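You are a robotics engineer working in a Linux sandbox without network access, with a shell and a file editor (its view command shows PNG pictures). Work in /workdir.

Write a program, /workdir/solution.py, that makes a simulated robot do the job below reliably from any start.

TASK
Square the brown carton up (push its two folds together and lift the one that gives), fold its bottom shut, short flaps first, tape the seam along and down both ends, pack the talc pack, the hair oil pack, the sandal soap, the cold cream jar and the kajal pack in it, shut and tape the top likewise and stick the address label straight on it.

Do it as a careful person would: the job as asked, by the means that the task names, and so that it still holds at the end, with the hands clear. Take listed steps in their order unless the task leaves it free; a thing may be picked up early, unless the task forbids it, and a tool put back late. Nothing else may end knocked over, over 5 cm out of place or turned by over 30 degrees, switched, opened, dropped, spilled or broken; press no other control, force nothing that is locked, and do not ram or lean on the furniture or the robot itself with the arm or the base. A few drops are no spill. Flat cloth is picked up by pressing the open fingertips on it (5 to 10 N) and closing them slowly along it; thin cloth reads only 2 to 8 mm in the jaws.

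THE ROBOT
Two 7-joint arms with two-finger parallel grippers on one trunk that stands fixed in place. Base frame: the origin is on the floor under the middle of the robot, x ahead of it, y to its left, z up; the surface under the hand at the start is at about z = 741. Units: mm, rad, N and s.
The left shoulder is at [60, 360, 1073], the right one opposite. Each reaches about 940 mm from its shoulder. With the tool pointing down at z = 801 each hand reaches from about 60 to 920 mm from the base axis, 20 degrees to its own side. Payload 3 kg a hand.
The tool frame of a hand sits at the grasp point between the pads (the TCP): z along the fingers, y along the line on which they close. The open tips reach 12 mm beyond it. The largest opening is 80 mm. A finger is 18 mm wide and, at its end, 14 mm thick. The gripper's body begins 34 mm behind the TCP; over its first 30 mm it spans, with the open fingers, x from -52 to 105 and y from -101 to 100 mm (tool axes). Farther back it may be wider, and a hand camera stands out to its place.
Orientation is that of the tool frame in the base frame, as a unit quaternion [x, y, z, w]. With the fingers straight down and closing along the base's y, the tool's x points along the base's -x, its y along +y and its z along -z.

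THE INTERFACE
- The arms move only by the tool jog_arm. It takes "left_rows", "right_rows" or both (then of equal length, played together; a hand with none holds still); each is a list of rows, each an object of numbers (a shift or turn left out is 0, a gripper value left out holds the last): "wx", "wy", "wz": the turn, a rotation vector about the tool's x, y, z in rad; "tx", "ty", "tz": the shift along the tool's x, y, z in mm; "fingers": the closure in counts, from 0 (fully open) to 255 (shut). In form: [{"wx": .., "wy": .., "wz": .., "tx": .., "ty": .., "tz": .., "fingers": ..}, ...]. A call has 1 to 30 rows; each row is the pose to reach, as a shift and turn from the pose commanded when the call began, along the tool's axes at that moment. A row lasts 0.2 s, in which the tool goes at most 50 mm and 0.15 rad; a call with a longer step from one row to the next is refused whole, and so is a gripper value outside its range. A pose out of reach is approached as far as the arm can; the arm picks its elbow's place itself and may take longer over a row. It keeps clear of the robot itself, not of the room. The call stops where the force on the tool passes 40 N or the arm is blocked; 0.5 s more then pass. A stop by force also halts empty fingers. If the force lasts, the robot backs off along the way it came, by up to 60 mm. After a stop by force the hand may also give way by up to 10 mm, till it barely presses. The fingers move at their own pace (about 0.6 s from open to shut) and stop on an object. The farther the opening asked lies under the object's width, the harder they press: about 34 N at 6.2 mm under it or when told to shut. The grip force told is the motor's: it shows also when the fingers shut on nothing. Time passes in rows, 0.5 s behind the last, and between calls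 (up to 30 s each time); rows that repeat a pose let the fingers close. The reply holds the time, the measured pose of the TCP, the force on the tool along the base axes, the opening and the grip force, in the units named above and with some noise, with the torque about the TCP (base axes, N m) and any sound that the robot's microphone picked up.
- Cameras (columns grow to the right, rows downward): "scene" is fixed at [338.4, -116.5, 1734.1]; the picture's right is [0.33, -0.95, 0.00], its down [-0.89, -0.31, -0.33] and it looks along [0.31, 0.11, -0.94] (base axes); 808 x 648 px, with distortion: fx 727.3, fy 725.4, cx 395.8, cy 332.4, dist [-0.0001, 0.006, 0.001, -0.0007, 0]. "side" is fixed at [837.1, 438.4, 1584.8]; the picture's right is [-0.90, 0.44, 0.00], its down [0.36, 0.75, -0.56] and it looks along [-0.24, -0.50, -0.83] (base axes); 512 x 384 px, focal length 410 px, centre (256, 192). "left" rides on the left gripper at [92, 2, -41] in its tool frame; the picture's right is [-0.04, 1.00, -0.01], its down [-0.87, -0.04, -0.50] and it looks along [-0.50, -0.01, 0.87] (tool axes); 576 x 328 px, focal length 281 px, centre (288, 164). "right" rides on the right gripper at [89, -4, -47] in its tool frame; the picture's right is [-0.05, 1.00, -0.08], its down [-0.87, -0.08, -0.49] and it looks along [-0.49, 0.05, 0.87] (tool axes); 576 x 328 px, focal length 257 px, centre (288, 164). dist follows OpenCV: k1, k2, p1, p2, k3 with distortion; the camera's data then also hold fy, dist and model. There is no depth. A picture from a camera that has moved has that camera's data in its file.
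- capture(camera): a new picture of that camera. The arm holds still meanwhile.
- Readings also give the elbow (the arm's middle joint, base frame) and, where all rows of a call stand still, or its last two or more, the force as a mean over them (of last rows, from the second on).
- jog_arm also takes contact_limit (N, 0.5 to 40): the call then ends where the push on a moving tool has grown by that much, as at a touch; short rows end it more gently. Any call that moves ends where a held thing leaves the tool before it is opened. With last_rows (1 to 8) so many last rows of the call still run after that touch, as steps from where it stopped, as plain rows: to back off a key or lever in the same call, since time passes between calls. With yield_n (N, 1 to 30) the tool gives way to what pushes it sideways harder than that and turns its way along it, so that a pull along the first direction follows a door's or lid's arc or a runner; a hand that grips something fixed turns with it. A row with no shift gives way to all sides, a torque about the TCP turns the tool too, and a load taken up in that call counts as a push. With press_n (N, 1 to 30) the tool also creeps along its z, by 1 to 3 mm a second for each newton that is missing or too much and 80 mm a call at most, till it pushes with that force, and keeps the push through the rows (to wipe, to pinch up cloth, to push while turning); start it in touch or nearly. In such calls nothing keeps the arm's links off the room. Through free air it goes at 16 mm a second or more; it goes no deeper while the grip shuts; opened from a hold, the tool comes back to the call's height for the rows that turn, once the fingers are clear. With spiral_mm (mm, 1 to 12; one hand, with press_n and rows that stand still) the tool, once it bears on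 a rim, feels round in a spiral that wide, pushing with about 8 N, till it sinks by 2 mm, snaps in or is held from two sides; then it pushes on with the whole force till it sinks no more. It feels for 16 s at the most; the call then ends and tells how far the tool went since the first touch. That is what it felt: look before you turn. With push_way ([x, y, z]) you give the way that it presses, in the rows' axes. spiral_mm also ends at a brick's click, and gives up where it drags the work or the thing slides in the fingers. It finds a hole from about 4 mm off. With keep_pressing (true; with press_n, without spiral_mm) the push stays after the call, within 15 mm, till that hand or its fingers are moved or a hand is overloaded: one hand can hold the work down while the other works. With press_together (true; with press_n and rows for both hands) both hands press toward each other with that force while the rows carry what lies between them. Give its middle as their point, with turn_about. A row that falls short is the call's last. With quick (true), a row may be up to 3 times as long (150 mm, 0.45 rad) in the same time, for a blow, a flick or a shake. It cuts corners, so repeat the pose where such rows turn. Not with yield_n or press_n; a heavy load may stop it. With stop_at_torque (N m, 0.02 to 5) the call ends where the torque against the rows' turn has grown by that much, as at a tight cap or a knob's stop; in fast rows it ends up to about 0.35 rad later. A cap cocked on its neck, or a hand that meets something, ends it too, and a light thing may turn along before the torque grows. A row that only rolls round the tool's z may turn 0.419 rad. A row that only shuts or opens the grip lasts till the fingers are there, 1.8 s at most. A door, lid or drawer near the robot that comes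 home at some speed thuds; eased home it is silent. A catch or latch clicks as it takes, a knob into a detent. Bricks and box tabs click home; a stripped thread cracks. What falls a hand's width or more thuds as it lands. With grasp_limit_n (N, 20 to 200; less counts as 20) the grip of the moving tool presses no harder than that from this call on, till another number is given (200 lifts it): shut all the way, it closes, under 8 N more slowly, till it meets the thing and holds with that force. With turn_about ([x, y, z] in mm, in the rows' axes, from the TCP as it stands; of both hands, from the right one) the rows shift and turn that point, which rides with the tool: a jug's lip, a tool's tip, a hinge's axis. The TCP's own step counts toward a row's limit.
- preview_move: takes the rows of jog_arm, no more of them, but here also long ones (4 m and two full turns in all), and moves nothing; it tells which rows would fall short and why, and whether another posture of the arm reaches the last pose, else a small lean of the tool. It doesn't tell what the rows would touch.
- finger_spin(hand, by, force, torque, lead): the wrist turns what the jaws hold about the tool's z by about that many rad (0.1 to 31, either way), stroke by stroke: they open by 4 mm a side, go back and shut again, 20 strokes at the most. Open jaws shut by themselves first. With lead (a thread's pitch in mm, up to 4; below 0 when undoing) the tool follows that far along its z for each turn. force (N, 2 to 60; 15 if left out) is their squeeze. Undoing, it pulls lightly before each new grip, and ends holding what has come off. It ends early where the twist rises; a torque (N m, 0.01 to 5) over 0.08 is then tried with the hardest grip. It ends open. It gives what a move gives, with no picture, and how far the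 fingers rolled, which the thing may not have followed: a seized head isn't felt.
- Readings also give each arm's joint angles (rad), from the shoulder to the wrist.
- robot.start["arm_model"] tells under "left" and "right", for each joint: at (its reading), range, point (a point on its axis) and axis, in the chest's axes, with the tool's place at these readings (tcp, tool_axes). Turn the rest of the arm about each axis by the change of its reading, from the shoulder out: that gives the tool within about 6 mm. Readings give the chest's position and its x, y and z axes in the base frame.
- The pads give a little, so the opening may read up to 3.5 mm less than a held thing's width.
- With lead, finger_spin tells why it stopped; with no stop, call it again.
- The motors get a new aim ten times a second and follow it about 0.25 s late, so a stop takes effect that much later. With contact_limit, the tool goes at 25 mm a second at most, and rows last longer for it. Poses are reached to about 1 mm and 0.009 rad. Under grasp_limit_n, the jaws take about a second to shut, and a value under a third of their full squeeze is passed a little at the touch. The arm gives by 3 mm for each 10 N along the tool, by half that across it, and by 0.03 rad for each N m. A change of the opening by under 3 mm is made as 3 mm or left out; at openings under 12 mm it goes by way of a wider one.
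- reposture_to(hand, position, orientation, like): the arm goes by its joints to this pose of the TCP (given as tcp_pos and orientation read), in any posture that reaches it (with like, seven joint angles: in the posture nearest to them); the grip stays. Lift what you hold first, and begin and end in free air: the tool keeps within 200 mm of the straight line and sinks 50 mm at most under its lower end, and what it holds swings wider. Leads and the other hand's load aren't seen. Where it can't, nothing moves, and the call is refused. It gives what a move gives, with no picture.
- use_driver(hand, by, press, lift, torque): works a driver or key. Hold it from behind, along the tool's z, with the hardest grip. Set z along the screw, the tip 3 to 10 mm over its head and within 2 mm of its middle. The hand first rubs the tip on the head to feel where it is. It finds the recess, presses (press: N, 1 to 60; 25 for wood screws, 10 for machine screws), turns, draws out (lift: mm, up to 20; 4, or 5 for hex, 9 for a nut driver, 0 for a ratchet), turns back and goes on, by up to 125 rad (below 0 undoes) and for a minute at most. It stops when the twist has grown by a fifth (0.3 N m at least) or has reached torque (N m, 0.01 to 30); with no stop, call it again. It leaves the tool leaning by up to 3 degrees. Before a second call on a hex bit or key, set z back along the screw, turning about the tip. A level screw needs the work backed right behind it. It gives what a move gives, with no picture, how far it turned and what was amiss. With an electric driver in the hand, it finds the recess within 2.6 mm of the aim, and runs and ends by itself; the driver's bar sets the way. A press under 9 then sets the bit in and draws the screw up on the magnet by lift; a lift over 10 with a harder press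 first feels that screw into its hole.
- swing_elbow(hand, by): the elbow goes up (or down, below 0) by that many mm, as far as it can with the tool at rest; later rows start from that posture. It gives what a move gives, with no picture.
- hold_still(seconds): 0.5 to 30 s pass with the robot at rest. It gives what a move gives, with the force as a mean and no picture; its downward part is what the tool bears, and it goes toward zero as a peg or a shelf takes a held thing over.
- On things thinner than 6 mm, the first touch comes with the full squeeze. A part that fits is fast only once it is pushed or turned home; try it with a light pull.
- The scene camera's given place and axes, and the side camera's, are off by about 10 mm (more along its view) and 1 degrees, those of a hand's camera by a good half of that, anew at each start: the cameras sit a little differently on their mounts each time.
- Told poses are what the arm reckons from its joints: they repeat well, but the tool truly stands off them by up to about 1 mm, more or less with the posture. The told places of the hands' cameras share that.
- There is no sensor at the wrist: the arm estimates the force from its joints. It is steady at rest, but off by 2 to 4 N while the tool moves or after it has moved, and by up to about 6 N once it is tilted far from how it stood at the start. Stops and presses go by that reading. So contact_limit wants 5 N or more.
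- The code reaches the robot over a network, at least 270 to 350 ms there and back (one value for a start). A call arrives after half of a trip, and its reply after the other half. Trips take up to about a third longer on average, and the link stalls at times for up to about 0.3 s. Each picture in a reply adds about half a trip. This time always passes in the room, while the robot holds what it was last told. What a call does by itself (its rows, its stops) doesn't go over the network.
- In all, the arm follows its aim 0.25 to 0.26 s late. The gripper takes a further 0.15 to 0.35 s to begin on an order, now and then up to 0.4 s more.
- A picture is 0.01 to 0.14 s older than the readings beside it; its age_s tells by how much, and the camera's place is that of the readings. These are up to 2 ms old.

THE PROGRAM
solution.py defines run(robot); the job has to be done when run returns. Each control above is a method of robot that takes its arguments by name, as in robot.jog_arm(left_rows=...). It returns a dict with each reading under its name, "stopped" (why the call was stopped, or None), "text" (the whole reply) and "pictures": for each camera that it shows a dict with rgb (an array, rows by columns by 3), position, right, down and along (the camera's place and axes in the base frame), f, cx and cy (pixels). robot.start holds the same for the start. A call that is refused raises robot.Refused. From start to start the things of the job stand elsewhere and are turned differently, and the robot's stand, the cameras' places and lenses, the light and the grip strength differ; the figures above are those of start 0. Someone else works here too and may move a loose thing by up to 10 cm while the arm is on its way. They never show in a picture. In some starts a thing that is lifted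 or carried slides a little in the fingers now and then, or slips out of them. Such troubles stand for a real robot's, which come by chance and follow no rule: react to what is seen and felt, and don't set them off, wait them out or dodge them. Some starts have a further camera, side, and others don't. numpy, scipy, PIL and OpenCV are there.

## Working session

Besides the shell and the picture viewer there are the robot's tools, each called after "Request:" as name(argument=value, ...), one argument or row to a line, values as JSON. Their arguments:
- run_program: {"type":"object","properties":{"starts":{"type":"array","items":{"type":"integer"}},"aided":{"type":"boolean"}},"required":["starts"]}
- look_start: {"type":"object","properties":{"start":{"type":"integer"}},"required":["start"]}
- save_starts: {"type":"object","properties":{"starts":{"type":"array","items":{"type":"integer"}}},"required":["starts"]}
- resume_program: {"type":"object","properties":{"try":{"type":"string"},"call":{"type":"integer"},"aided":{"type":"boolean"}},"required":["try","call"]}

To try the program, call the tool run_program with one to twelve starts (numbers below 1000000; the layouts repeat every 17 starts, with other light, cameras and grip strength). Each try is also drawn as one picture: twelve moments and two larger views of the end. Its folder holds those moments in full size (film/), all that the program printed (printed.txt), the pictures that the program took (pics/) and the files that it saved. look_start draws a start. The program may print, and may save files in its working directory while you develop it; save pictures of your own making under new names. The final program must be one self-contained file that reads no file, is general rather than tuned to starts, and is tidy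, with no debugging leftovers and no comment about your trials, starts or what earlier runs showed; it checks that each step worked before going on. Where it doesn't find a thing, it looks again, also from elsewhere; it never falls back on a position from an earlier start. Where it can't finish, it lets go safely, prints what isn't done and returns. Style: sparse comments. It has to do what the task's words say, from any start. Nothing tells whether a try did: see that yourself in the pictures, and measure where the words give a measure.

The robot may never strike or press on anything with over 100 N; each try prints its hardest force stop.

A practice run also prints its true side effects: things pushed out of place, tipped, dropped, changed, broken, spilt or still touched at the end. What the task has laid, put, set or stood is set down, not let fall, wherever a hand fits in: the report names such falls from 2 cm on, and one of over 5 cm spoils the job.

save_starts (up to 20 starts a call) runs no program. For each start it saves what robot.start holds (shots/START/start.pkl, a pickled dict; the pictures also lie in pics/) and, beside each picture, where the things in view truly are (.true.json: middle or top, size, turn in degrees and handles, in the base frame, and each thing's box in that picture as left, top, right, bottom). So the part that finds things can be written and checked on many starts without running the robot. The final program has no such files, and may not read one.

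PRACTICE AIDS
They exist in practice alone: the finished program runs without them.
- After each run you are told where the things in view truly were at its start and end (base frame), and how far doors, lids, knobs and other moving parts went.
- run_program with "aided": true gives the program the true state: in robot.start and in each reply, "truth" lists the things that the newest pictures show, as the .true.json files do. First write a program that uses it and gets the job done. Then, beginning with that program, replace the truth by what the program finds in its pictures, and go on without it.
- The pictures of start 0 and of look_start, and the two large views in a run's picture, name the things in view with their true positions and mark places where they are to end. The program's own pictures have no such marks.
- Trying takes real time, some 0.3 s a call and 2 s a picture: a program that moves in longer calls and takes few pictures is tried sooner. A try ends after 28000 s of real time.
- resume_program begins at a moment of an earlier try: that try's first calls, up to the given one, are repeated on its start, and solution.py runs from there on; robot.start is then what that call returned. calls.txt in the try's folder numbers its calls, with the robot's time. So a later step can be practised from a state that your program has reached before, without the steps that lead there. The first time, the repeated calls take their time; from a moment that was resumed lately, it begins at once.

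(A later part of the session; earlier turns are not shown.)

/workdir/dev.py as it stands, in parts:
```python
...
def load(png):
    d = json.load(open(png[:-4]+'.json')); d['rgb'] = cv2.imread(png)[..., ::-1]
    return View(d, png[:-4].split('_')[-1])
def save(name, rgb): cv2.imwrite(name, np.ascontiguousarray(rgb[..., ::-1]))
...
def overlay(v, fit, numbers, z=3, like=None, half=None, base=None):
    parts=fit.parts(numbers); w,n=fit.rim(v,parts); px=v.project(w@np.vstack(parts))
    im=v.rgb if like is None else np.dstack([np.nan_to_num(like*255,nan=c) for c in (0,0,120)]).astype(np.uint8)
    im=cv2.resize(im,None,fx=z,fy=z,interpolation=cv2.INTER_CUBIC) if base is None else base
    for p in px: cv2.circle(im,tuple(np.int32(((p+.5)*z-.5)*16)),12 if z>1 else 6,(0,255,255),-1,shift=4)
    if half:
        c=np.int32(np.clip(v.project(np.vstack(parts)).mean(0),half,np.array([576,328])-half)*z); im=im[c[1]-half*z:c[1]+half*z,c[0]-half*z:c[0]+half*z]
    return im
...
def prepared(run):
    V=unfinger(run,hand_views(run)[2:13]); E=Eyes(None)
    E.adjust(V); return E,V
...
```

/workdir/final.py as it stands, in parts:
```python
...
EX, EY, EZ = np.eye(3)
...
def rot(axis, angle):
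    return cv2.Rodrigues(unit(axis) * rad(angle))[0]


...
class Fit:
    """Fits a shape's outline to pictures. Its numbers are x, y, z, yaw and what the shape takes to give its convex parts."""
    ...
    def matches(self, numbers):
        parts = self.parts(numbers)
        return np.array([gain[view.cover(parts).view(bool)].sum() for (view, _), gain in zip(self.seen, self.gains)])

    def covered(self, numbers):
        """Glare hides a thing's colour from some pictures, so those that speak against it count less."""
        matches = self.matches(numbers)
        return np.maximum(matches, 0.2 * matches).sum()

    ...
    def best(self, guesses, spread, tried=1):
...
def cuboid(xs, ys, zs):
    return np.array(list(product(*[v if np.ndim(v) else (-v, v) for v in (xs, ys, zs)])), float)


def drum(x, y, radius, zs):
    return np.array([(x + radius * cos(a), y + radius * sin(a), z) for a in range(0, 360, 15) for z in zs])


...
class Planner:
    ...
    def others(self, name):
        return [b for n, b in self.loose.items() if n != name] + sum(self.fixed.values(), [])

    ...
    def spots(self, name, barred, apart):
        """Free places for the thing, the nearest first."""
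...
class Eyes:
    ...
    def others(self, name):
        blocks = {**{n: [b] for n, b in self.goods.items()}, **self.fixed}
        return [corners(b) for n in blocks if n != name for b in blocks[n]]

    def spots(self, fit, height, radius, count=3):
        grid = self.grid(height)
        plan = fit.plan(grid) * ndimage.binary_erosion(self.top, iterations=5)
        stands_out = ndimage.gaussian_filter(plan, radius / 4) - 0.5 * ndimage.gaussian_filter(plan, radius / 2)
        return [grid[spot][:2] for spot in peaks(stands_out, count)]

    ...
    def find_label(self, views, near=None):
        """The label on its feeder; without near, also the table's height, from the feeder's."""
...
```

```bash
cd /workdir && cat src/f_tape.py; cat src/g_goods.py; ls runs | tail -15
```

```text
# ---------------------------------------------------------------- the tape gun
# Its frame lies in the middle of the handle, x toward the head, z up as it lies.

HANDLE_Z = 29.0
ROLLER = pose((234, -32, 0))
NOSE = np.vstack([drum(234, -32, 12, (-25, 25)), (236, -39, -HANDLE_Z)])
TAPING_GRIP = pose((53, 0, 0), rot(EY, 9) @ DOWN)
SLIDING_GRIPS = [pose((x, 0, 0), rot(EX, roll) @ rot(EY, -lean) @ DOWN) for roll in (0, -13, 13) for x, lean in ((53, 6), (20, 22))]
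LOWERING = ((10, 40, 380), (32, 95, 306), (32, 85, 280), (26, 10, 258), (18, -60, 202), (4, -44, 50))
STRIP = 18  # The tape is heard to rip once for each 19 mm.


def gun_blocks(G):
    parts = (((7, 0), (132, 26, 44)), ((133, 26), (110, 110, 60)), ((210, -20), (76, 54, 58)))
    return [Block(G @ pose((*at, -HANDLE_Z)), size) for at, size in parts]


def rearing(G):
    """Stands the gun up with its nose on the table; lifted level, it would pivot between the fingers."""
    reared, way = G @ pose((-60, 0, 0), rot(EY, 50) @ rot(EX, 70) @ TAPING_GRIP[:3, :3]), []
    for s in np.linspace(0, 1, 14):
        T = shifted(blend(G @ TAPING_GRIP, reared, s), 200 * s * (2 - s) * EY)
        lowest = apply(T @ inv(TAPING_GRIP), NOSE)[:, 2].min()
        way.append(shifted(T, (G[2, 3] - HANDLE_Z - lowest + 3 + 8 * s * s) * EZ))
    return way


def end_grip(facing, lean=0, x=-44, height=24):
    return pose((x, 0, height - HANDLE_Z), rot(EY, -lean) @ rot(EZ, facing) @ DOWN)


def rolling(K, y, z, angle, longer=0):
    """The hand that has the roller there over the seam, with the gun that steep."""
    x = -cos(angle) * EY - sin(angle) * EZ
    return K @ pose((0, y, z) - longer * x, np.column_stack([x, np.cross(-EX, x), -EX])) @ inv(ROLLER) @ TAPING_GRIP


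class Gun:
    def __init__(self, arms, eyes):
        self.arms, self.eyes = arms, eyes
        self.G = self.home = self.park = self.roller = None
        self.laid = 0

    def take(self, grip, then, force=200):
        arms, G = self.arms, self.G
        arms.bring("right", [G @ grip, then], 50)
        arms.go({"right": shifted(G @ grip, 45 * EZ)})
        arms.go({"right": G @ grip}, step=5, contact_limit=12)
        arms.take("right", 22, force)

    def lay(self, grip, goal):
        self.arms.set_down("right", goal @ grip, 33)
        self.G, self.eyes.fixed["gun"] = goal, gun_blocks(goal)

    def shift(self, goal):
        for _ in range(6):
            self.G, flipped = self.eyes.gun(self.G)
            if close(self.G, goal, 12, 0.08) and not flipped:
                return
            grip = next((g for room, g in product((0.05, -0.01), SLIDING_GRIPS)
                         if self.arms.reaches("right", [self.G @ g, goal @ g], room)), None)
            if flipped or grip is None or not any(close(self.G, G, 120, 0.7) for G in (self.home, self.park)):
                self.retrieve(flipped)
            else:
                self.take(grip, goal @ grip)
                self.arms.go({"right": [shifted(G @ grip, 18 * EZ) for G in (self.G, goal)]}, step=12, turn=0.06)
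                self.lay(grip, goal)
        raise Failed("the tape gun doesn't stay where it is laid")

    def retrieve(self, flipped):
        """Takes a fallen gun lightly by its handle's end, so that it hangs and can be laid down any way round."""
        arms, G, park = self.arms, self.G, self.park
        for lean, facing in product((0, -14), (0, 180)):
            grip = end_grip(facing, lean)
            hand = outline(arms.chain["right"], G @ grip, 50)
            if clearance(hand, self.eyes.fixed["carton"]) > 0 and hand[:, 1].min() > park[1, 3] - 140 and arms.reaches("right", [G @ grip]):
                break
        else:
            return self.drag(flipped)
        height = 390 if G[1, 3] < park[1, 3] + 300 else 590
        down = [park @ end_grip(facing + 180 * flipped, *place) for place in LOWERING]
        hanging, turned = (pose((620, park[1, 3] + 110, self.eyes.table + height), T[:3, :3]) for T in (G @ end_grip(facing), down[0]))
        self.take(grip, hanging, 20)
        arms.go({"right": [arms.above("right", G @ grip), hanging]}, step=12, turn=0.06)
        arms.bring("right", [turned] + down, step=20, turn=0.08)
        arms.go({"right": down}, step=10, turn=0.05)
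        self.lay(end_grip(facing + 180 * flipped, height=HANDLE_Z), park)

    def drag(self, flipped):
        """Draws it into the open with the fingertips on its head."""
        arms, G = self.arms, self.G
        head = apply(G, (130, -20 if flipped else 26, 57 - HANDLE_Z))
        out = (head - arms.chain["right"].shoulder) * (1, 1, 0)
        lean = np.clip((np.linalg.norm(out) - 815) / 3.5, 0, 20)
        touch = flat_pose(*head, heading(out)) @ pose((-30, 0, 0), rot(EY, -lean) @ DOWN) @ pose((0, 0, -12))
        dx, dy, _ = self.park[:3, 3] + (50, 75, 0) - apply(G, (60, 0, 0))
        way = [np.array([min(dx, 0) / 4, dy, 0]), np.array([dx, dy, 0])]
        arms.bring("right", [touch] + [shifted(touch, by) for by in way], 0)
        arms.go({"right": shifted(touch, 16 * EZ)}, step=25)
        arms.move({"right": shifted(touch, -14 * EZ)}, step=3, contact_limit=5)
        arms.move({"right": [arms.cmd["right"]] * 7 + [shifted(arms.cmd["right"], by) for by in way]}, step=6, press_n=10)
        self.G = shifted(G, way[-1])

    def tape(self, K):
        """K lies on the carton's top. The left hand holds the flaps down astride the seam, and later the carton beside it."""
        arms = self.arms
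        self.shift(self.park)
        self.take(TAPING_GRIP, rearing(self.G)[-1])
        park, up = self.G, rearing(self.G)
        aloft = pose((*up[-1][:2, 3], K[2, 3] + 230), rolling(K, 0, 0, 70)[:3, :3])
        astride = K @ pose((0, 60, 0), rot(EX, 48) @ aim(-EY, -EZ)) @ pose((-9, 0, -12))
        beside = K @ pose((64, 22, 0), rot(EZ, -90) @ rot(EX, 48) @ aim(-EY, -EZ) @ rot(EX, -20)) @ pose((-9, 14, -12))
        arms.go({"right": up + [aloft]}, step=20, turn=0.06)
        arms.bring("left", [astride, beside], 80)
        arms.go({"left": shifted(astride, 75 * EZ)})
        self.hold_down(astride)
        stroke = [rolling(K, *p) for p in ((-140, 45, 120), (-140, -45, 145), (-END, 12, 100), (END, 12, 65), (126, -42, 14))]
        arms.bring("right", stroke, step=25, turn=0.08)
        arms.go({"right": stroke[:2]}, step=20, turn=0.08)
        try:
            self.lay_strip(K, astride, beside)
        finally:
            if "right" in arms.taken:
                y, z, angle = self.roller
                arms.go({"right": [rolling(K, 1.2 * y, z, angle), rolling(K, 1.2 * y, 70, 80)][int(abs(y) < END - 5):]}, step=12, turn=0.08)
                arms.bring("right", [aloft] + up[::-4], step=25, turn=0.08)
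                arms.go({"left": shifted(arms.cmd["left"], 80 * EZ)}, step=15)
                arms.go({"right": [shifted(T, 13 * EZ) for T in up[::-1]]}, step=20, turn=0.08)
                self.lay(TAPING_GRIP, park)

    def hold_down(self, touch):
        arms = self.arms
        free = arms.force("left")[2]
        for depth in range(8, 24, 3):
            arms.go({"left": shifted(touch, -depth * EZ)}, step=6)
            if arms.force("left")[2] - free > 21:
                break

    def lay_strip(self, K, astride, beside):
        """Up the far end, along the seam and down the near end; then the gun tips onto its blade.
        It points at what it presses, since a push across it pries the fingers open."""
        arms, before, longer = self.arms, self.laid, 0
        lightest = 3.5 if before else -1.0

        def roll(*places):
            arms.heard, self.roller = [], places[-1]
            try:
                arms.go({"right": [rolling(K, *p, longer) for p in places]}, step=7, turn=0.06)
            finally:
                self.laid += arms.heard.count("rip")

        def stick(place, stations, first, depth, ends=()):
            """Rolls from station to station, pressing deeper wherever no tape is heard to come off."""
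            deepest = 12
            for k, station in enumerate(stations, first):
                enough = min(self.laid, k) + 1
                for trial in np.arange(depth, deepest):
                    roll(place(station, trial))
                    if k < before:
                        self.laid = before
                    if self.laid >= enough:
                        depth, deepest = trial, min(trial + 6, 12)
                        break
                print(f" {station:.0f}:{trial:.0f}:{self.laid}", end="")  # DEBUG
                if self.laid < k:
                    raise Failed("the tape doesn't come off the gun")
            if self.laid == k:  # Two rips may sound as one.
                roll(*[place(s, depth + 2) for s in (*ends, station)])
            self.laid = max(k + 1, before)
            return depth

        def top(y, depth):
            return y, 12 - depth, np.interp(y, (-105, 0, 100), (100, 90, 70))

        seam = np.linspace(-105, 105, 12)
        depth = stick(lambda z, d: (d - 126, z, 145), (-45, -28, -11), 0, 1.5 if before else -8, (-49,))
        roll((depth - 129, -5, 145))
        longer = max(-depth, 0)
        roll((-125, 8, 130), (-120, 13, 115), (-END, 14, 100))
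        depth = stick(top, seam[:4], 3, lightest)
        arms.go({"left": [shifted(T, 25 * EZ) for T in (astride, beside)]}, step=20, opening=(80, 0))
        self.hold_down(beside)
        stick(top, seam[4:], 7, depth)
        roll((END, 14, 58), (125, 11, 44), (131, 2, 28), (131, -11, 14))
        depth = stick(lambda z, d: (126 - d, z, 14), (-11, -27, -42), 15, lightest, (-47,))
        for angle in range(34, 70, 5):
            roll((126 - depth, -42, angle))
            if "snap" in arms.heard:
                break
        print(" cut", angle)  # DEBUG


# ---------------------------------------------------------------- the goods

BEDS = {TALC: ((8, -36, 58), -20), OIL: ((8, 33, 62), 18), SOAP: ((8, 5, 47), 0), JAR: ((10, 6, 66), 2), KAJAL: ((8, -53, 74), -22)}
PACKING = [(22, 0)]
SHIFTING = [(0, 0), (16, 0), (32, 0), (44, 0), (0, 13), (0, -13), (24, 13), (24, -13)]
FARTHEST = 880.0


def hold_on(size, yaw, lean, roll=0):
    """The tool in a thing's frame, closing across it and leaning back from the camera's side."""
    height = max(size[2] - 2 - 6 * bool(roll), 17.0 + (size[1] / 2 + 22) * abs(sin(roll)))
    ahead = max(lean - 22, 0) / 2 * (size[0] > 1.2 * size[1])
    return flat_pose(0, 0, 0, yaw) @ pose((ahead, 0, height), rot(EX, roll) @ rot(EY, -lean) @ aim(-EZ, EX))


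class Planner:
    """Finds how a hand gets at a good among the other loose and the fixed things."""

    def __init__(self, arms, on_table, loose, fixed):
        self.arms, self.on_table, self.loose, self.fixed = arms, on_table, loose, fixed
        self.later = self

    def foresee(self, carton):
        """Plans with the carton as it will stand, and returns room round the goods that it would shut off."""
        self.later, room = Planner(self.arms, self.on_table, self.loose, {**self.fixed, "carton": carton}), []
        for name, thing in self.loose.items():
            alone = Planner(self.arms, self.on_table, {name: thing}, self.later.fixed)
            beyond = np.linalg.norm((thing.T[:3, 3] - self.arms.chain["left"].shoulder)[:2]) > 872 and thing.T[1, 3] < 70
            if beyond and not alone.holds(name, thing.T, HANDS, SHIFTING, 9):
                room.append(Block(pose(thing.T[:3, 3] - 80 * EY), (120, 200, 100)))
        return room

    def others(self, name):
        return [b for n, b in self.loose.items() if n != name] + sum(self.fixed.values(), [])

    def holds(self, name, T, hands, slants, slack=0.0):
        """The hands and holds that reach the thing within slack of T and keep clear of all else, the easiest first."""
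        size, others, found = self.loose[name].size, [b.grown(slack) for b in self.others(name)], []
        for hand, (lean, roll), yaw in product(hands, slants, range(0, 360, 20 if name == JAR else 180)):
            chain, tool = self.arms.chain[hand], T @ hold_on(size, yaw, lean, roll)
            if chain.span(tool) < 702 - 1.5 * slack:
                room = clearance(outline(chain, tool, size[1] + 16), others)
                if room >= 3:
                    cost = max(chain.span(tool), 620) / 10 + lean / 10 + abs(roll) / 3 - min(room, 15)
                    found.append((cost, hand, (yaw, lean, roll)))
        return [f[1:] for f in sorted(found)]

    def best_hold(self, name, T, hands, slants, slack=0.0):
        holds = ((hand, hold_on(self.loose[name].size, *how)) for hand, how in self.holds(name, T, hands, slants, slack))
        return next((hold for hand, hold in holds if self.arms.reaches(hand, [T @ hold], 0.05 + slack / 60)), None)

    def packing_hold(self, name, T, slack=0.0):
        return self.best_hold(name, T, ["right"], PACKING, slack)

    def spots(self, name, barred, apart):
        """Free places for the thing, the nearest first."""
        thing, others = self.loose[name], self.others(name)
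        places = sorted(product(range(520, 880, 20), range(-100, 400, 20)), key=lambda p: np.hypot(*(p - thing.T[:2, 3])))
        for (x, y), yaw in product(places, (0,) if name == JAR else (25, 0, 45, -25, -60)):
            spot = Block(flat_pose(x, y, thing.T[2, 3], yaw), thing.size)
            points = spot.footprint()
            if (points[:, 0].max() < FARTHEST and self.on_table(points) and clearance(points, barred) > 12
                    and clearance(points, others) > apart):
                yield spot.T

    def shift(self, name, barred):
        """A hand, its holds and a place; unless it only has to leave the barred room, one that it can be packed from."""
        thing, others = self.loose[name], self.others(name)
        holds = [(hand, hold_on(thing.size, *how), hold_on(thing.size, *how[:2]))
                 for hand, how in self.holds(name, thing.T, HANDS, SHIFTING)[:8]]
        holds = [h for h in holds if self.arms.reaches(h[0], [thing.T @ h[1]])]
        for choosy, apart in product((True, False) if barred else (True,), (30, 12) if holds else ()):
            for spot in self.spots(name, barred, apart):
                if choosy and self.later.packing_hold(name, spot, 5) is None:
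                    continue
                turns = [spot @ flat_pose(0, 0, 0, yaw) for yaw in range(0, 360, 30 if name == JAR else 180)]
                for (hand, hold, down), T in product(holds, sorted(turns, key=lambda T: gap(T, thing.T)[1])):
                    chain = self.arms.chain[hand]
                    if (chain.span(T @ down) < 685 and clearance(outline(chain, T @ down, thing.size[1] + 16), others) > 7
                            and gap(T, thing.T)[1] < 2.6 and self.arms.reaches(hand, [thing.T @ hold, T @ down])):
                        return hand, hold, down, T
        return None

    def touches(self, name):
        """Hands, poses and openings that put one pad's edge on the thing's top; a bare fingertip's edge has no grip."""
        thing, found = self.loose[name], []
        for roll, yaw, side, lean, within in product((14, 21, 28), range(0, 360, 15), (1, -1), (0, 10, -10, 20, -20), (24, 17, 11)):
            opening = min(40.0, (thing.size[2] - 4) / sin(roll) - 18)
            edge = min(thing.size[:2] / 2 / (np.abs(rot(EZ, yaw * (name != JAR))[:2, 0]) + 1e-6))
            hold = (flat_pose(0, 0, thing.size[2], yaw) @ pose((edge - within, 0, 0), rot(EY, roll) @ aim(-EZ, side * EY))
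                    @ pose(R=rot(EY, lean)) @ pose((8 * np.sign(lean), side * opening / 2, -12)))
            for hand, chain in self.arms.chain.items():
                if chain.span(thing.T @ hold) < 704:
                    rest = outline(chain, thing.T @ hold, opening, [side])
                    room = min(clearance(rest, self.others(name) + [thing]), rest[:, 2].min() - thing.T[2, 3])
                    if room > 3:
                        found.append((roll / 4 + lean ** 2 / 40 - within / 2 - min(room, 8), yaw, hand, hold, opening))
        return [f[1:] for f in sorted(found, key=lambda f: f[0])]

    def draw(self, name):
        """A touch, and a place that it draws the thing to and where that can be gripped better than now."""
        thing, others, touches = self.loose[name], self.others(name), self.touches(name)
        least, far = min(clearance(thing.footprint(), others), 9) - 1, max(thing.footprint()[:, 0].max(), FARTHEST)
        for grips in ((["right"], PACKING), (HANDS, SHIFTING[:3]), (HANDS, SHIFTING)):
            if self.best_hold(name, thing.T, *grips) is not None:
                break
            for distance, course in product(range(20, 170, 15), range(0, 360, 15)):
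                way = [shifted(thing.T, d * rot(EZ, course)[:, 0]) for d in np.linspace(0, distance, 6)]
                swept = [Block(T, thing.size).footprint() for T in way]
                if (swept[-1][:, 0].max() > far or clearance(np.vstack(swept), others) < least
                        or not self.on_table(way[-1][None, :3, 3]) or not self.holds(name, way[-1], *grips, 9)):
                    continue
                for yaw, hand, hold, opening in touches:
                    if (abs(wrap(heading(thing.T[:, 0]) + yaw - course)) < 50
                            and all(clearance(outline(self.arms.chain[hand], T @ hold, opening), others) > 3 for T in way)
                            and self.arms.reaches(hand, [way[0] @ hold, way[-1] @ hold])):
                        return hand, hold, opening, way[-1]
        return None


class Goods:
    def __init__(self, arms, eyes):
        self.arms, self.eyes, self.loose = arms, eyes, eyes.goods
        self.plan = Planner(arms, eyes.on_table, eyes.goods, eyes.fixed)

    def hover(self, name, hand, hold, then, opening):
        """Looks at the thing from just before that hold; False if it isn't where it was."""
        arms, was = self.arms, self.loose[name]
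        arms.rest(HANDS[hand == "left"])
        before = was.T @ pose((0, 0, 60)) @ hold @ pose((0, 0, -60))

        def approach():
            arms.bring(hand, [before, was.T @ hold] + then, opening)
            arms.go({hand: before})

        approach()
        if not close(was.T, self.eyes.good(name, hand).T, 8, 0.15):
            return False
        if gap(arms.cmd[hand], before)[0] > 1:
            arms.rest(HANDS[hand == "left"])
            approach()
        return True

    def pick(self, name, hand, hold, then):
        arms = self.arms
        if not self.hover(name, hand, hold, then, self.loose[name].size[1] + 16):
            return False
        thing = self.loose[name]
        arms.go({hand: shifted(thing.T @ hold, 45 * EZ)}, step=25)
        arms.go({hand: thing.T @ hold}, step=5, contact_limit=8)
        arms.take(hand, thing.size[1], 20)
        arms.go({hand: shifted(thing.T @ hold, 12 * EZ)}, step=3)
        return True

    def shift(self, name, hand, hold, down, spot):
        arms = self.arms
        if self.pick(name, hand, hold, [spot @ down]):
            thing = self.loose[name]
            for height in range(12, 220, 14):
                way = [shifted(blend(thing.T, spot, s), height * EZ) for s in np.linspace(0, 1, 16)]
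                swept = [outline(arms.chain[hand], T @ H, thing.size[1]) for T in way for H in (hold, down)]
                if clearance(np.vstack(swept + [Block(T, thing.size).footprint() for T in way]), self.plan.others(name)) > 10:
                    break
            arms.go({hand: [way[0] @ hold, way[-1] @ down]}, step=20, turn=0.09)
            arms.set_down(hand, spot @ down)
            self.loose[name] = Block(spot, thing.size)

    def draw(self, name, hand, hold, opening, spot):
        arms = self.arms
        if self.hover(name, hand, hold, [spot @ hold], opening):
            thing = self.loose[name]
            arms.go({hand: shifted(thing.T @ hold, 30 * EZ)}, step=20)
            if arms.move({hand: shifted(thing.T @ hold, -7 * EZ)}, step=2, contact_limit=5):
                arms.move({hand: shifted(arms.cmd[hand], spot[:3, 3] - thing.T[:3, 3])}, step=5, press_n=6,
                          push_way=(-arms.cmd[hand][2, :3]).tolist())
                print('   drawn to', spot[:2, 3])  # DEBUG
            arms.go({hand: shifted(arms.cmd[hand], 60 * EZ) @ pose((0, 0, -60))}, step=20)
            self.loose[name] = Block(spot, thing.size)
            self.eyes.good(name, hand)

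    def move(self, name, barred):
        plan = self.plan.shift(name, barred)
        if plan:
            self.shift(name, *plan)
        elif not self.plan.holds(name, self.loose[name].T, HANDS, SHIFTING[:1], 9):
            plan = self.plan.draw(name)
            if plan:
                self.draw(name, *plan)
        return bool(plan)

    def ease(self, name, barred):
        """One step toward having the thing where it is wanted: moves it, or else a neighbour."""
        thing = self.loose[name]
        if self.move(name, barred):
            return
        for wide, other in product((230, 400), sorted(set(self.loose) - {name}, key=lambda n: gap(self.loose[n].T, thing.T)[0])):
            around = Block(pose(thing.T[:3, 3] - 50 * EX), (wide + 70, wide, 100))
            if clearance(self.loose[other].footprint(), [around]) < 0 and self.move(other, barred + [around]):
                return
        raise Beyond(f"no hand gets at the {name}")

    def make_room(self, zone, barred):
        for _ in range(14):
            inside = [n for n, b in self.loose.items() if clearance(b.footprint(), zone) < 0]
            if not inside:
                return
            self.ease(max(inside, key=lambda n: bool(self.plan.holds(n, self.loose[n].T, HANDS, SHIFTING))), zone + barred)
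        raise Failed("the goods can't be moved off the place for the carton")

    def pack(self, name, carton, place, roll):
        """Lays the thing across the carton; the hand, which barely fits, rolls to reach toward an end."""
        arms = self.arms
        inside = pose(place, rot(EX, roll) @ rot(EY, -PACKING[0][0]) @ aim(-EZ, EX))
        for _ in range(10):
            if name not in self.loose:
                return
            hold = self.plan.packing_hold(name, self.loose[name].T)
            if hold is None:
                self.ease(name, [])
            elif self.pick(name, "right", hold, []):
                thing = self.loose[name]
                arms.bring("right", [carton.K @ inside], step=22, turn=0.09)
                arms.go({"right": shifted(carton.K @ inside, 170 * EZ)}, step=22)
                held = Block(arms.cmd["right"] @ inv(hold), thing.size).grown(4)
                carton.locate([self.eyes.snap("right")], [corners(held)])
                K, goal = carton.K, carton.K @ inside
                arms.go({"right": shifted(goal, 85 * EZ)}, step=22)
                arms.move({"right": goal}, step=5, contact_limit=12)
                print('   placed', name, round(gap(arms.cmd['right'], goal)[0]), arms.force('right'))  # DEBUG
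                del self.loose[name]
                arms.grip("right", arms.width("right") + 8)
                arms.go({"right": shifted(arms.cmd["right"], 14 * K[:3, :3] @ rot(EX, roll)[:, 2])}, step=4)
                arms.go({"right": shifted(arms.cmd["right"], 170 * EZ)}, step=20)
        raise Failed(f"the {name} can't be picked up")

    def widen(self, K):
        """Opens the fingers between the packs, to make a bed for the next."""
        arms = self.arms
        low = K @ pose((8, 5, 47), rot(EY, -22) @ aim(-EZ, EX))
        arms.bring("right", [low], 0)
        arms.go({"right": shifted(low, 90 * EZ)}, step=25)
        arms.move({"right": low}, step=5, contact_limit=12)
        arms.go({"right": [arms.cmd["right"]] * 12}, opening=np.linspace(15, 68, 12))
        arms.grip("right", 55)
        arms.go({"right": shifted(low, 180 * EZ)}, step=20)
116_start512
117_start521
118_start521
119_start522
119_start523
119_start524
119_start525
119_start526
119_start527
119_start528
119_start529
119_start530
119_start531
119_start532
119_start533
```

```bash
cd /workdir && cat > exp/g533.py <<'EOF'
import sys; sys.path.insert(0,'/workdir')
from dev import *
run='/workdir/runs/119_start533'
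E,V=prepared(run); E.find_label(V)
fit=Fit(V,'red',gun_shape,E.others('gun')); sp=E.spots(fit,53,25); print(sp, E.table)
res=[fit.best([(*(spot - rot(EZ, yaw)[:2, :2] @ (130,26)), E.table, yaw, 0) for yaw in range(0, 360, 4)],(6, 6, 0, 3, 0.7)) for spot in sp]
for n,q in res: print(n,q,fit.covered(n),fit.matches(n))
n=max(res,key=lambda r:r[1])[0]
S=[(v,l) for (v,l),m in zip(fit.seen,fit.matches(n)) if m!=0]
save('/workdir/v/a.png',np.vstack([np.hstack([overlay(v,fit,n,1) for v,l in S[:3]]),np.hstack([overlay(v,fit,n,1,l) for v,l in S[:3]])]))
fit=Fit(V,'red',flipped_gun_shape,E.others('gun'))
res=[fit.best([(*(spot - rot(EZ, yaw)[:2, :2] @ m), E.table, yaw, 0) for yaw in range(0, 360, 4) for m in [(-35, 0), (-12, 0), (11, 0)]],(6, 6, 0, 3, 0.7)) for spot in E.spots(fit,25,14)]
for n,q in res: print(n,q,fit.covered(n),fit.matches(n))
EOF
python3 exp/g533.py; cat runs/119_start533/printed.txt; ls runs/119_start533
```

```text
[array([ 770., -628.]), array([642., -48.]), array([ 642., -620.])] 749.5983586197183
[ 639.1 -624.7  749.6  346.7    0.5] 0.5869565 4648.0176 [   0.     0.     0.     0.     0.  2585.7    0.     0.     0.     0.  2062.3]
[508.7  25.8 749.6 320.4   0.1] 0.053071766318255706 -1540.6699 [ -397.4 -1084.5 -1261.4   -76.9 -1011.1     0.  -1056.4  -646.3 -1362.3  -806.9     0. ]
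[ 796.8 -639.6  749.6  163.3    0. ] 0.05035207007985666 -79.46216 [   0.     0.     0.     0.     0.  -234.2    0.     0.     0.     0.  -163.1]
[ 767.1 -643.1  749.6  191.3    0.1] 0.11893402 1143.2932 [  0.    0.    0.    0.    0.  583.8 -40.9   0.    0.    0.  567.7]
[ 635.9 -625.2  749.6  166.8    0. ] 0.79050034 1703.0796 [   0.     0.     0.  -109.     0.   763.6    0.     0.     0.     0.   961.3]
[ 615.9 -620.5  749.6  166.8   -0. ] 0.8610675 1727.7897 [   0.     0.     0.  -128.5    0.   754.3    0.     0.     0.     0.   999.2]
Trying to pack the sandal soap: the right hand has missed its hold.
Trying to pack the sandal soap: what the right hand held has slipped out.
Trying to pack the sandal soap: what the right hand held has slipped out.
Trying to pack the sandal soap: what the right hand held has slipped out.
Trying to put the tape gun back: the tape gun isn't seen.
Trying to put the tape gun back: the tape gun isn't seen.
Trying to put the tape gun back: the tape gun isn't seen.
Trying to put the tape gun back: the tape gun isn't seen.
Not done: put the tape gun back.
calls.txt
film
film.png
pics
printed.txt
solution.py
survey.pkl
```

View /workdir/v/a.png

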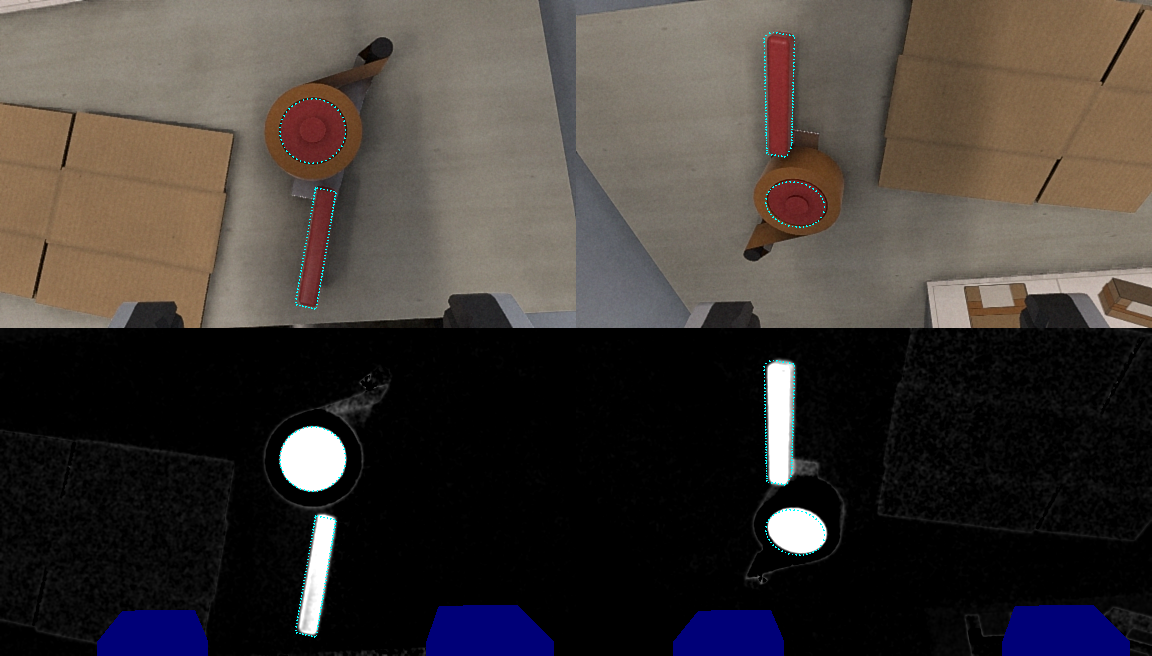

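```bash
cd /workdir && cat > exp/gunq2.py <<'EOF'
import sys; sys.path.insert(0,'/workdir')
from dev import *
from multiprocessing import Pool
def shape2(a,b): return [cuboid((-60 - a, 68 + a), 11 + a, (16.5, 41.5)), drum(130, 26, 36 + b, (53.5,))]
def one(run):
    E,V=prepared(run); E.find_label(V); o=[run[-12:],round(E.table,1)]
    fit=Fit(V,'red',gun_shape,E.others('gun')); spot=E.spots(fit,53,25)[0]
    n,q=fit.best([(*(spot - rot(EZ, yaw)[:2, :2] @ (130,26)), E.table, yaw, 0) for yaw in range(0, 360, 4)],(6, 6, 0, 3, 0.7)); o+=[f'q{q:.2f} w{n[4]:.1f}']
    m,q=fit.best([n],(6,6,8,3,.7)); o+=[f'| dz{m[2]-n[2]:.1f} q{q:.2f} w{m[4]:.1f}']
    fit=Fit(V,'red',shape2,E.others('gun')); m,q=fit.best([(*n[:4],0,0)],(6,6,0,3,1,1)); o+=[f'| q{q:.2f}',m[4:],m[:2]-n[:2]]
    return o
with Pool(4) as p:
    for o in p.imap(one,sorted(sum((glob.glob('/workdir/runs/'+g) for g in sys.argv[1:]),[]))): print(*o,flush=True)
EOF
nproc; python3 exp/gunq2.py '119_*' '111_*'
```

```text
2
111_start510 741.7 q0.90 w0.3 | dz-0.4 q0.90 w0.3 | q0.91 [0.  0.4] [ 0.1 -0.1]
111_start511 731.0 q0.68 w0.4 | dz-3.4 q0.80 w0.8 | q0.72 [-0.3  1.4] [-0.1 -0.8]
111_start512 731.1 q0.92 w-0.2 | dz-1.7 q0.92 w-0.1 | q0.90 [-0.7  0.7] [-0.3  0.1]
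111_start513 747.6 q0.93 w-0.2 | dz-1.1 q0.94 w-0.1 | q0.93 [-0.6  0.3] [-0.  0.]
111_start514 736.3 q0.92 w-0.1 | dz-1.0 q0.94 w-0.1 | q0.94 [-0.3  0.2] [-0.  -0.1]
111_start515 735.5 q0.90 w0.5 | dz0.1 q0.90 w0.5 | q0.91 [-0.   0.9] [-0.  -0.1]
111_start516 749.6 q0.93 w0.4 | dz-0.7 q0.93 w0.5 | q0.92 [0.1 1.1] [-0.3  0. ]
111_start517 734.2 q0.92 w-0.2 | dz1.0 q0.93 w-0.4 | q0.92 [-0.2 -0.4] [-0.  0.]
111_start518 748.4 q0.90 w-0.1 | dz-1.0 q0.90 w-0.1 | q0.91 [-0.4  0.2] [-0. -0.]
111_start519 745.4 q0.93 w-0.0 | dz0.6 q0.93 w-0.1 | q0.93 [-0.1  0.1] [-0.1 -0. ]
111_start520 742.7 q0.93 w0.4 | dz-0.8 q0.93 w0.5 | q0.92 [-0.1  0.9] [ 0.  -0.3]
111_start521 734.3 q0.88 w0.1 | dz0.0 q0.88 w0.1 | q0.90 [-0.4  1.1] [-0.2  0.5]
119_start522 745.6 q0.88 w-0.6 | dz-0.5 q0.87 w-0.7 | q0.87 [-0.4 -0.8] [0. 0.]
119_start523 732.7 q0.88 w0.3 | dz0.2 q0.91 w0.5 | q0.95 [-0.2  1.6] [-0.4 -1. ]
119_start524 733.2 q0.82 w-0.2 | dz-2.2 q0.86 w-0.4 | q0.88 [ 0.4 -1.3] [-0.4 -0.1]
119_start525 747.4 q0.91 w0.5 | dz1.6 q0.93 w0.7 | q0.90 [0.2 1.1] [-0.3  0. ]
119_start526 740.7 q0.91 w-0.3 | dz-1.8 q0.93 w-0.3 | q0.92 [-0.5  0.2] [ 0. -0.]
119_start527 741.6 q0.90 w-0.0 | dz-0.4 q0.89 w0.0 | q0.87 [-0.4  0.4] [ 0. -0.]
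119_start528 730.5 q0.91 w-0.4 | dz-1.9 q0.92 w-0.4 | q0.92 [-0.8  0. ] [-0.  -0.1]
119_start529 731.0 q0.94 w0.1 | dz-1.7 q0.94 w0.1 | q0.92 [-0.4  0.7] [-0.3  0. ]
119_start530 746.3 q0.84 w-0.1 | dz-0.3 q0.86 w-0.0 | q0.90 [-0.7  1.2] [-0.5  0.6]
119_start531 734.4 q0.92 w-0.3 | dz-1.2 q0.94 w-0.2 | q0.93 [-0.1 -0.5] [-0.1  0. ]
119_start532 735.1 q0.94 w-0.0 | dz-0.2 q0.94 w-0.0 | q0.93 [-0.2  0.1] [-0. -0.]
119_start533 749.6 q0.59 w0.5 | dz-6.5 q0.88 w0.7 | q0.62 [-0.5  0.7] [-0.  -0.4]
```

Request:
save_starts(
  starts=[533],
)

```text
shots/533: start.pkl, pics/000_scene.true.json, pics/000_right.true.json, pics/000_left.true.json, pics/000_side.true.json
```

```bash
cd /workdir && python3 - <<'EOF'
import json,glob
T={}
for f in glob.glob('shots/533/pics/*.true.json'):
    for t in json.load(open(f))['things']: T[t['name']]=t
for n in ('red tape gun','brown carton','address label','sandal soap','label feeder'): print(T.get(n))
EOF
```

```text
None
{'name': 'brown carton', 'centre': [712.0, -253.0, 750.0], 'size': [220.0, 96.0, 4.0], 'yaw': -102.0, 'tilt': 0, 'foot_top_z': [748.0, 751.0], 'box': [30, 148, 57, 215]}
{'name': 'address label', 'centre': [857.0, 103.0, 823.0], 'size': [76.0, 114.0, 0.0], 'yaw': -79.0, 'tilt': 0, 'foot_top_z': [822.0, 824.0], 'box': [218, 258, 302, 322]}
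{'name': 'sandal soap', 'centre': [745.0, 47.0, 761.0], 'size': [79.0, 51.0, 27.0], 'yaw': -21.0, 'tilt': 0, 'foot_top_z': [748.0, 775.0], 'box': [181, 152, 242, 226]}
{'name': 'label feeder', 'centre': [883.0, 108.0, 785.0], 'size': [120.0, 118.0, 75.0], 'yaw': -79.0, 'tilt': 0, 'foot_top_z': [748.0, 823.0], 'box': [211, 227, 320, 328]}
```

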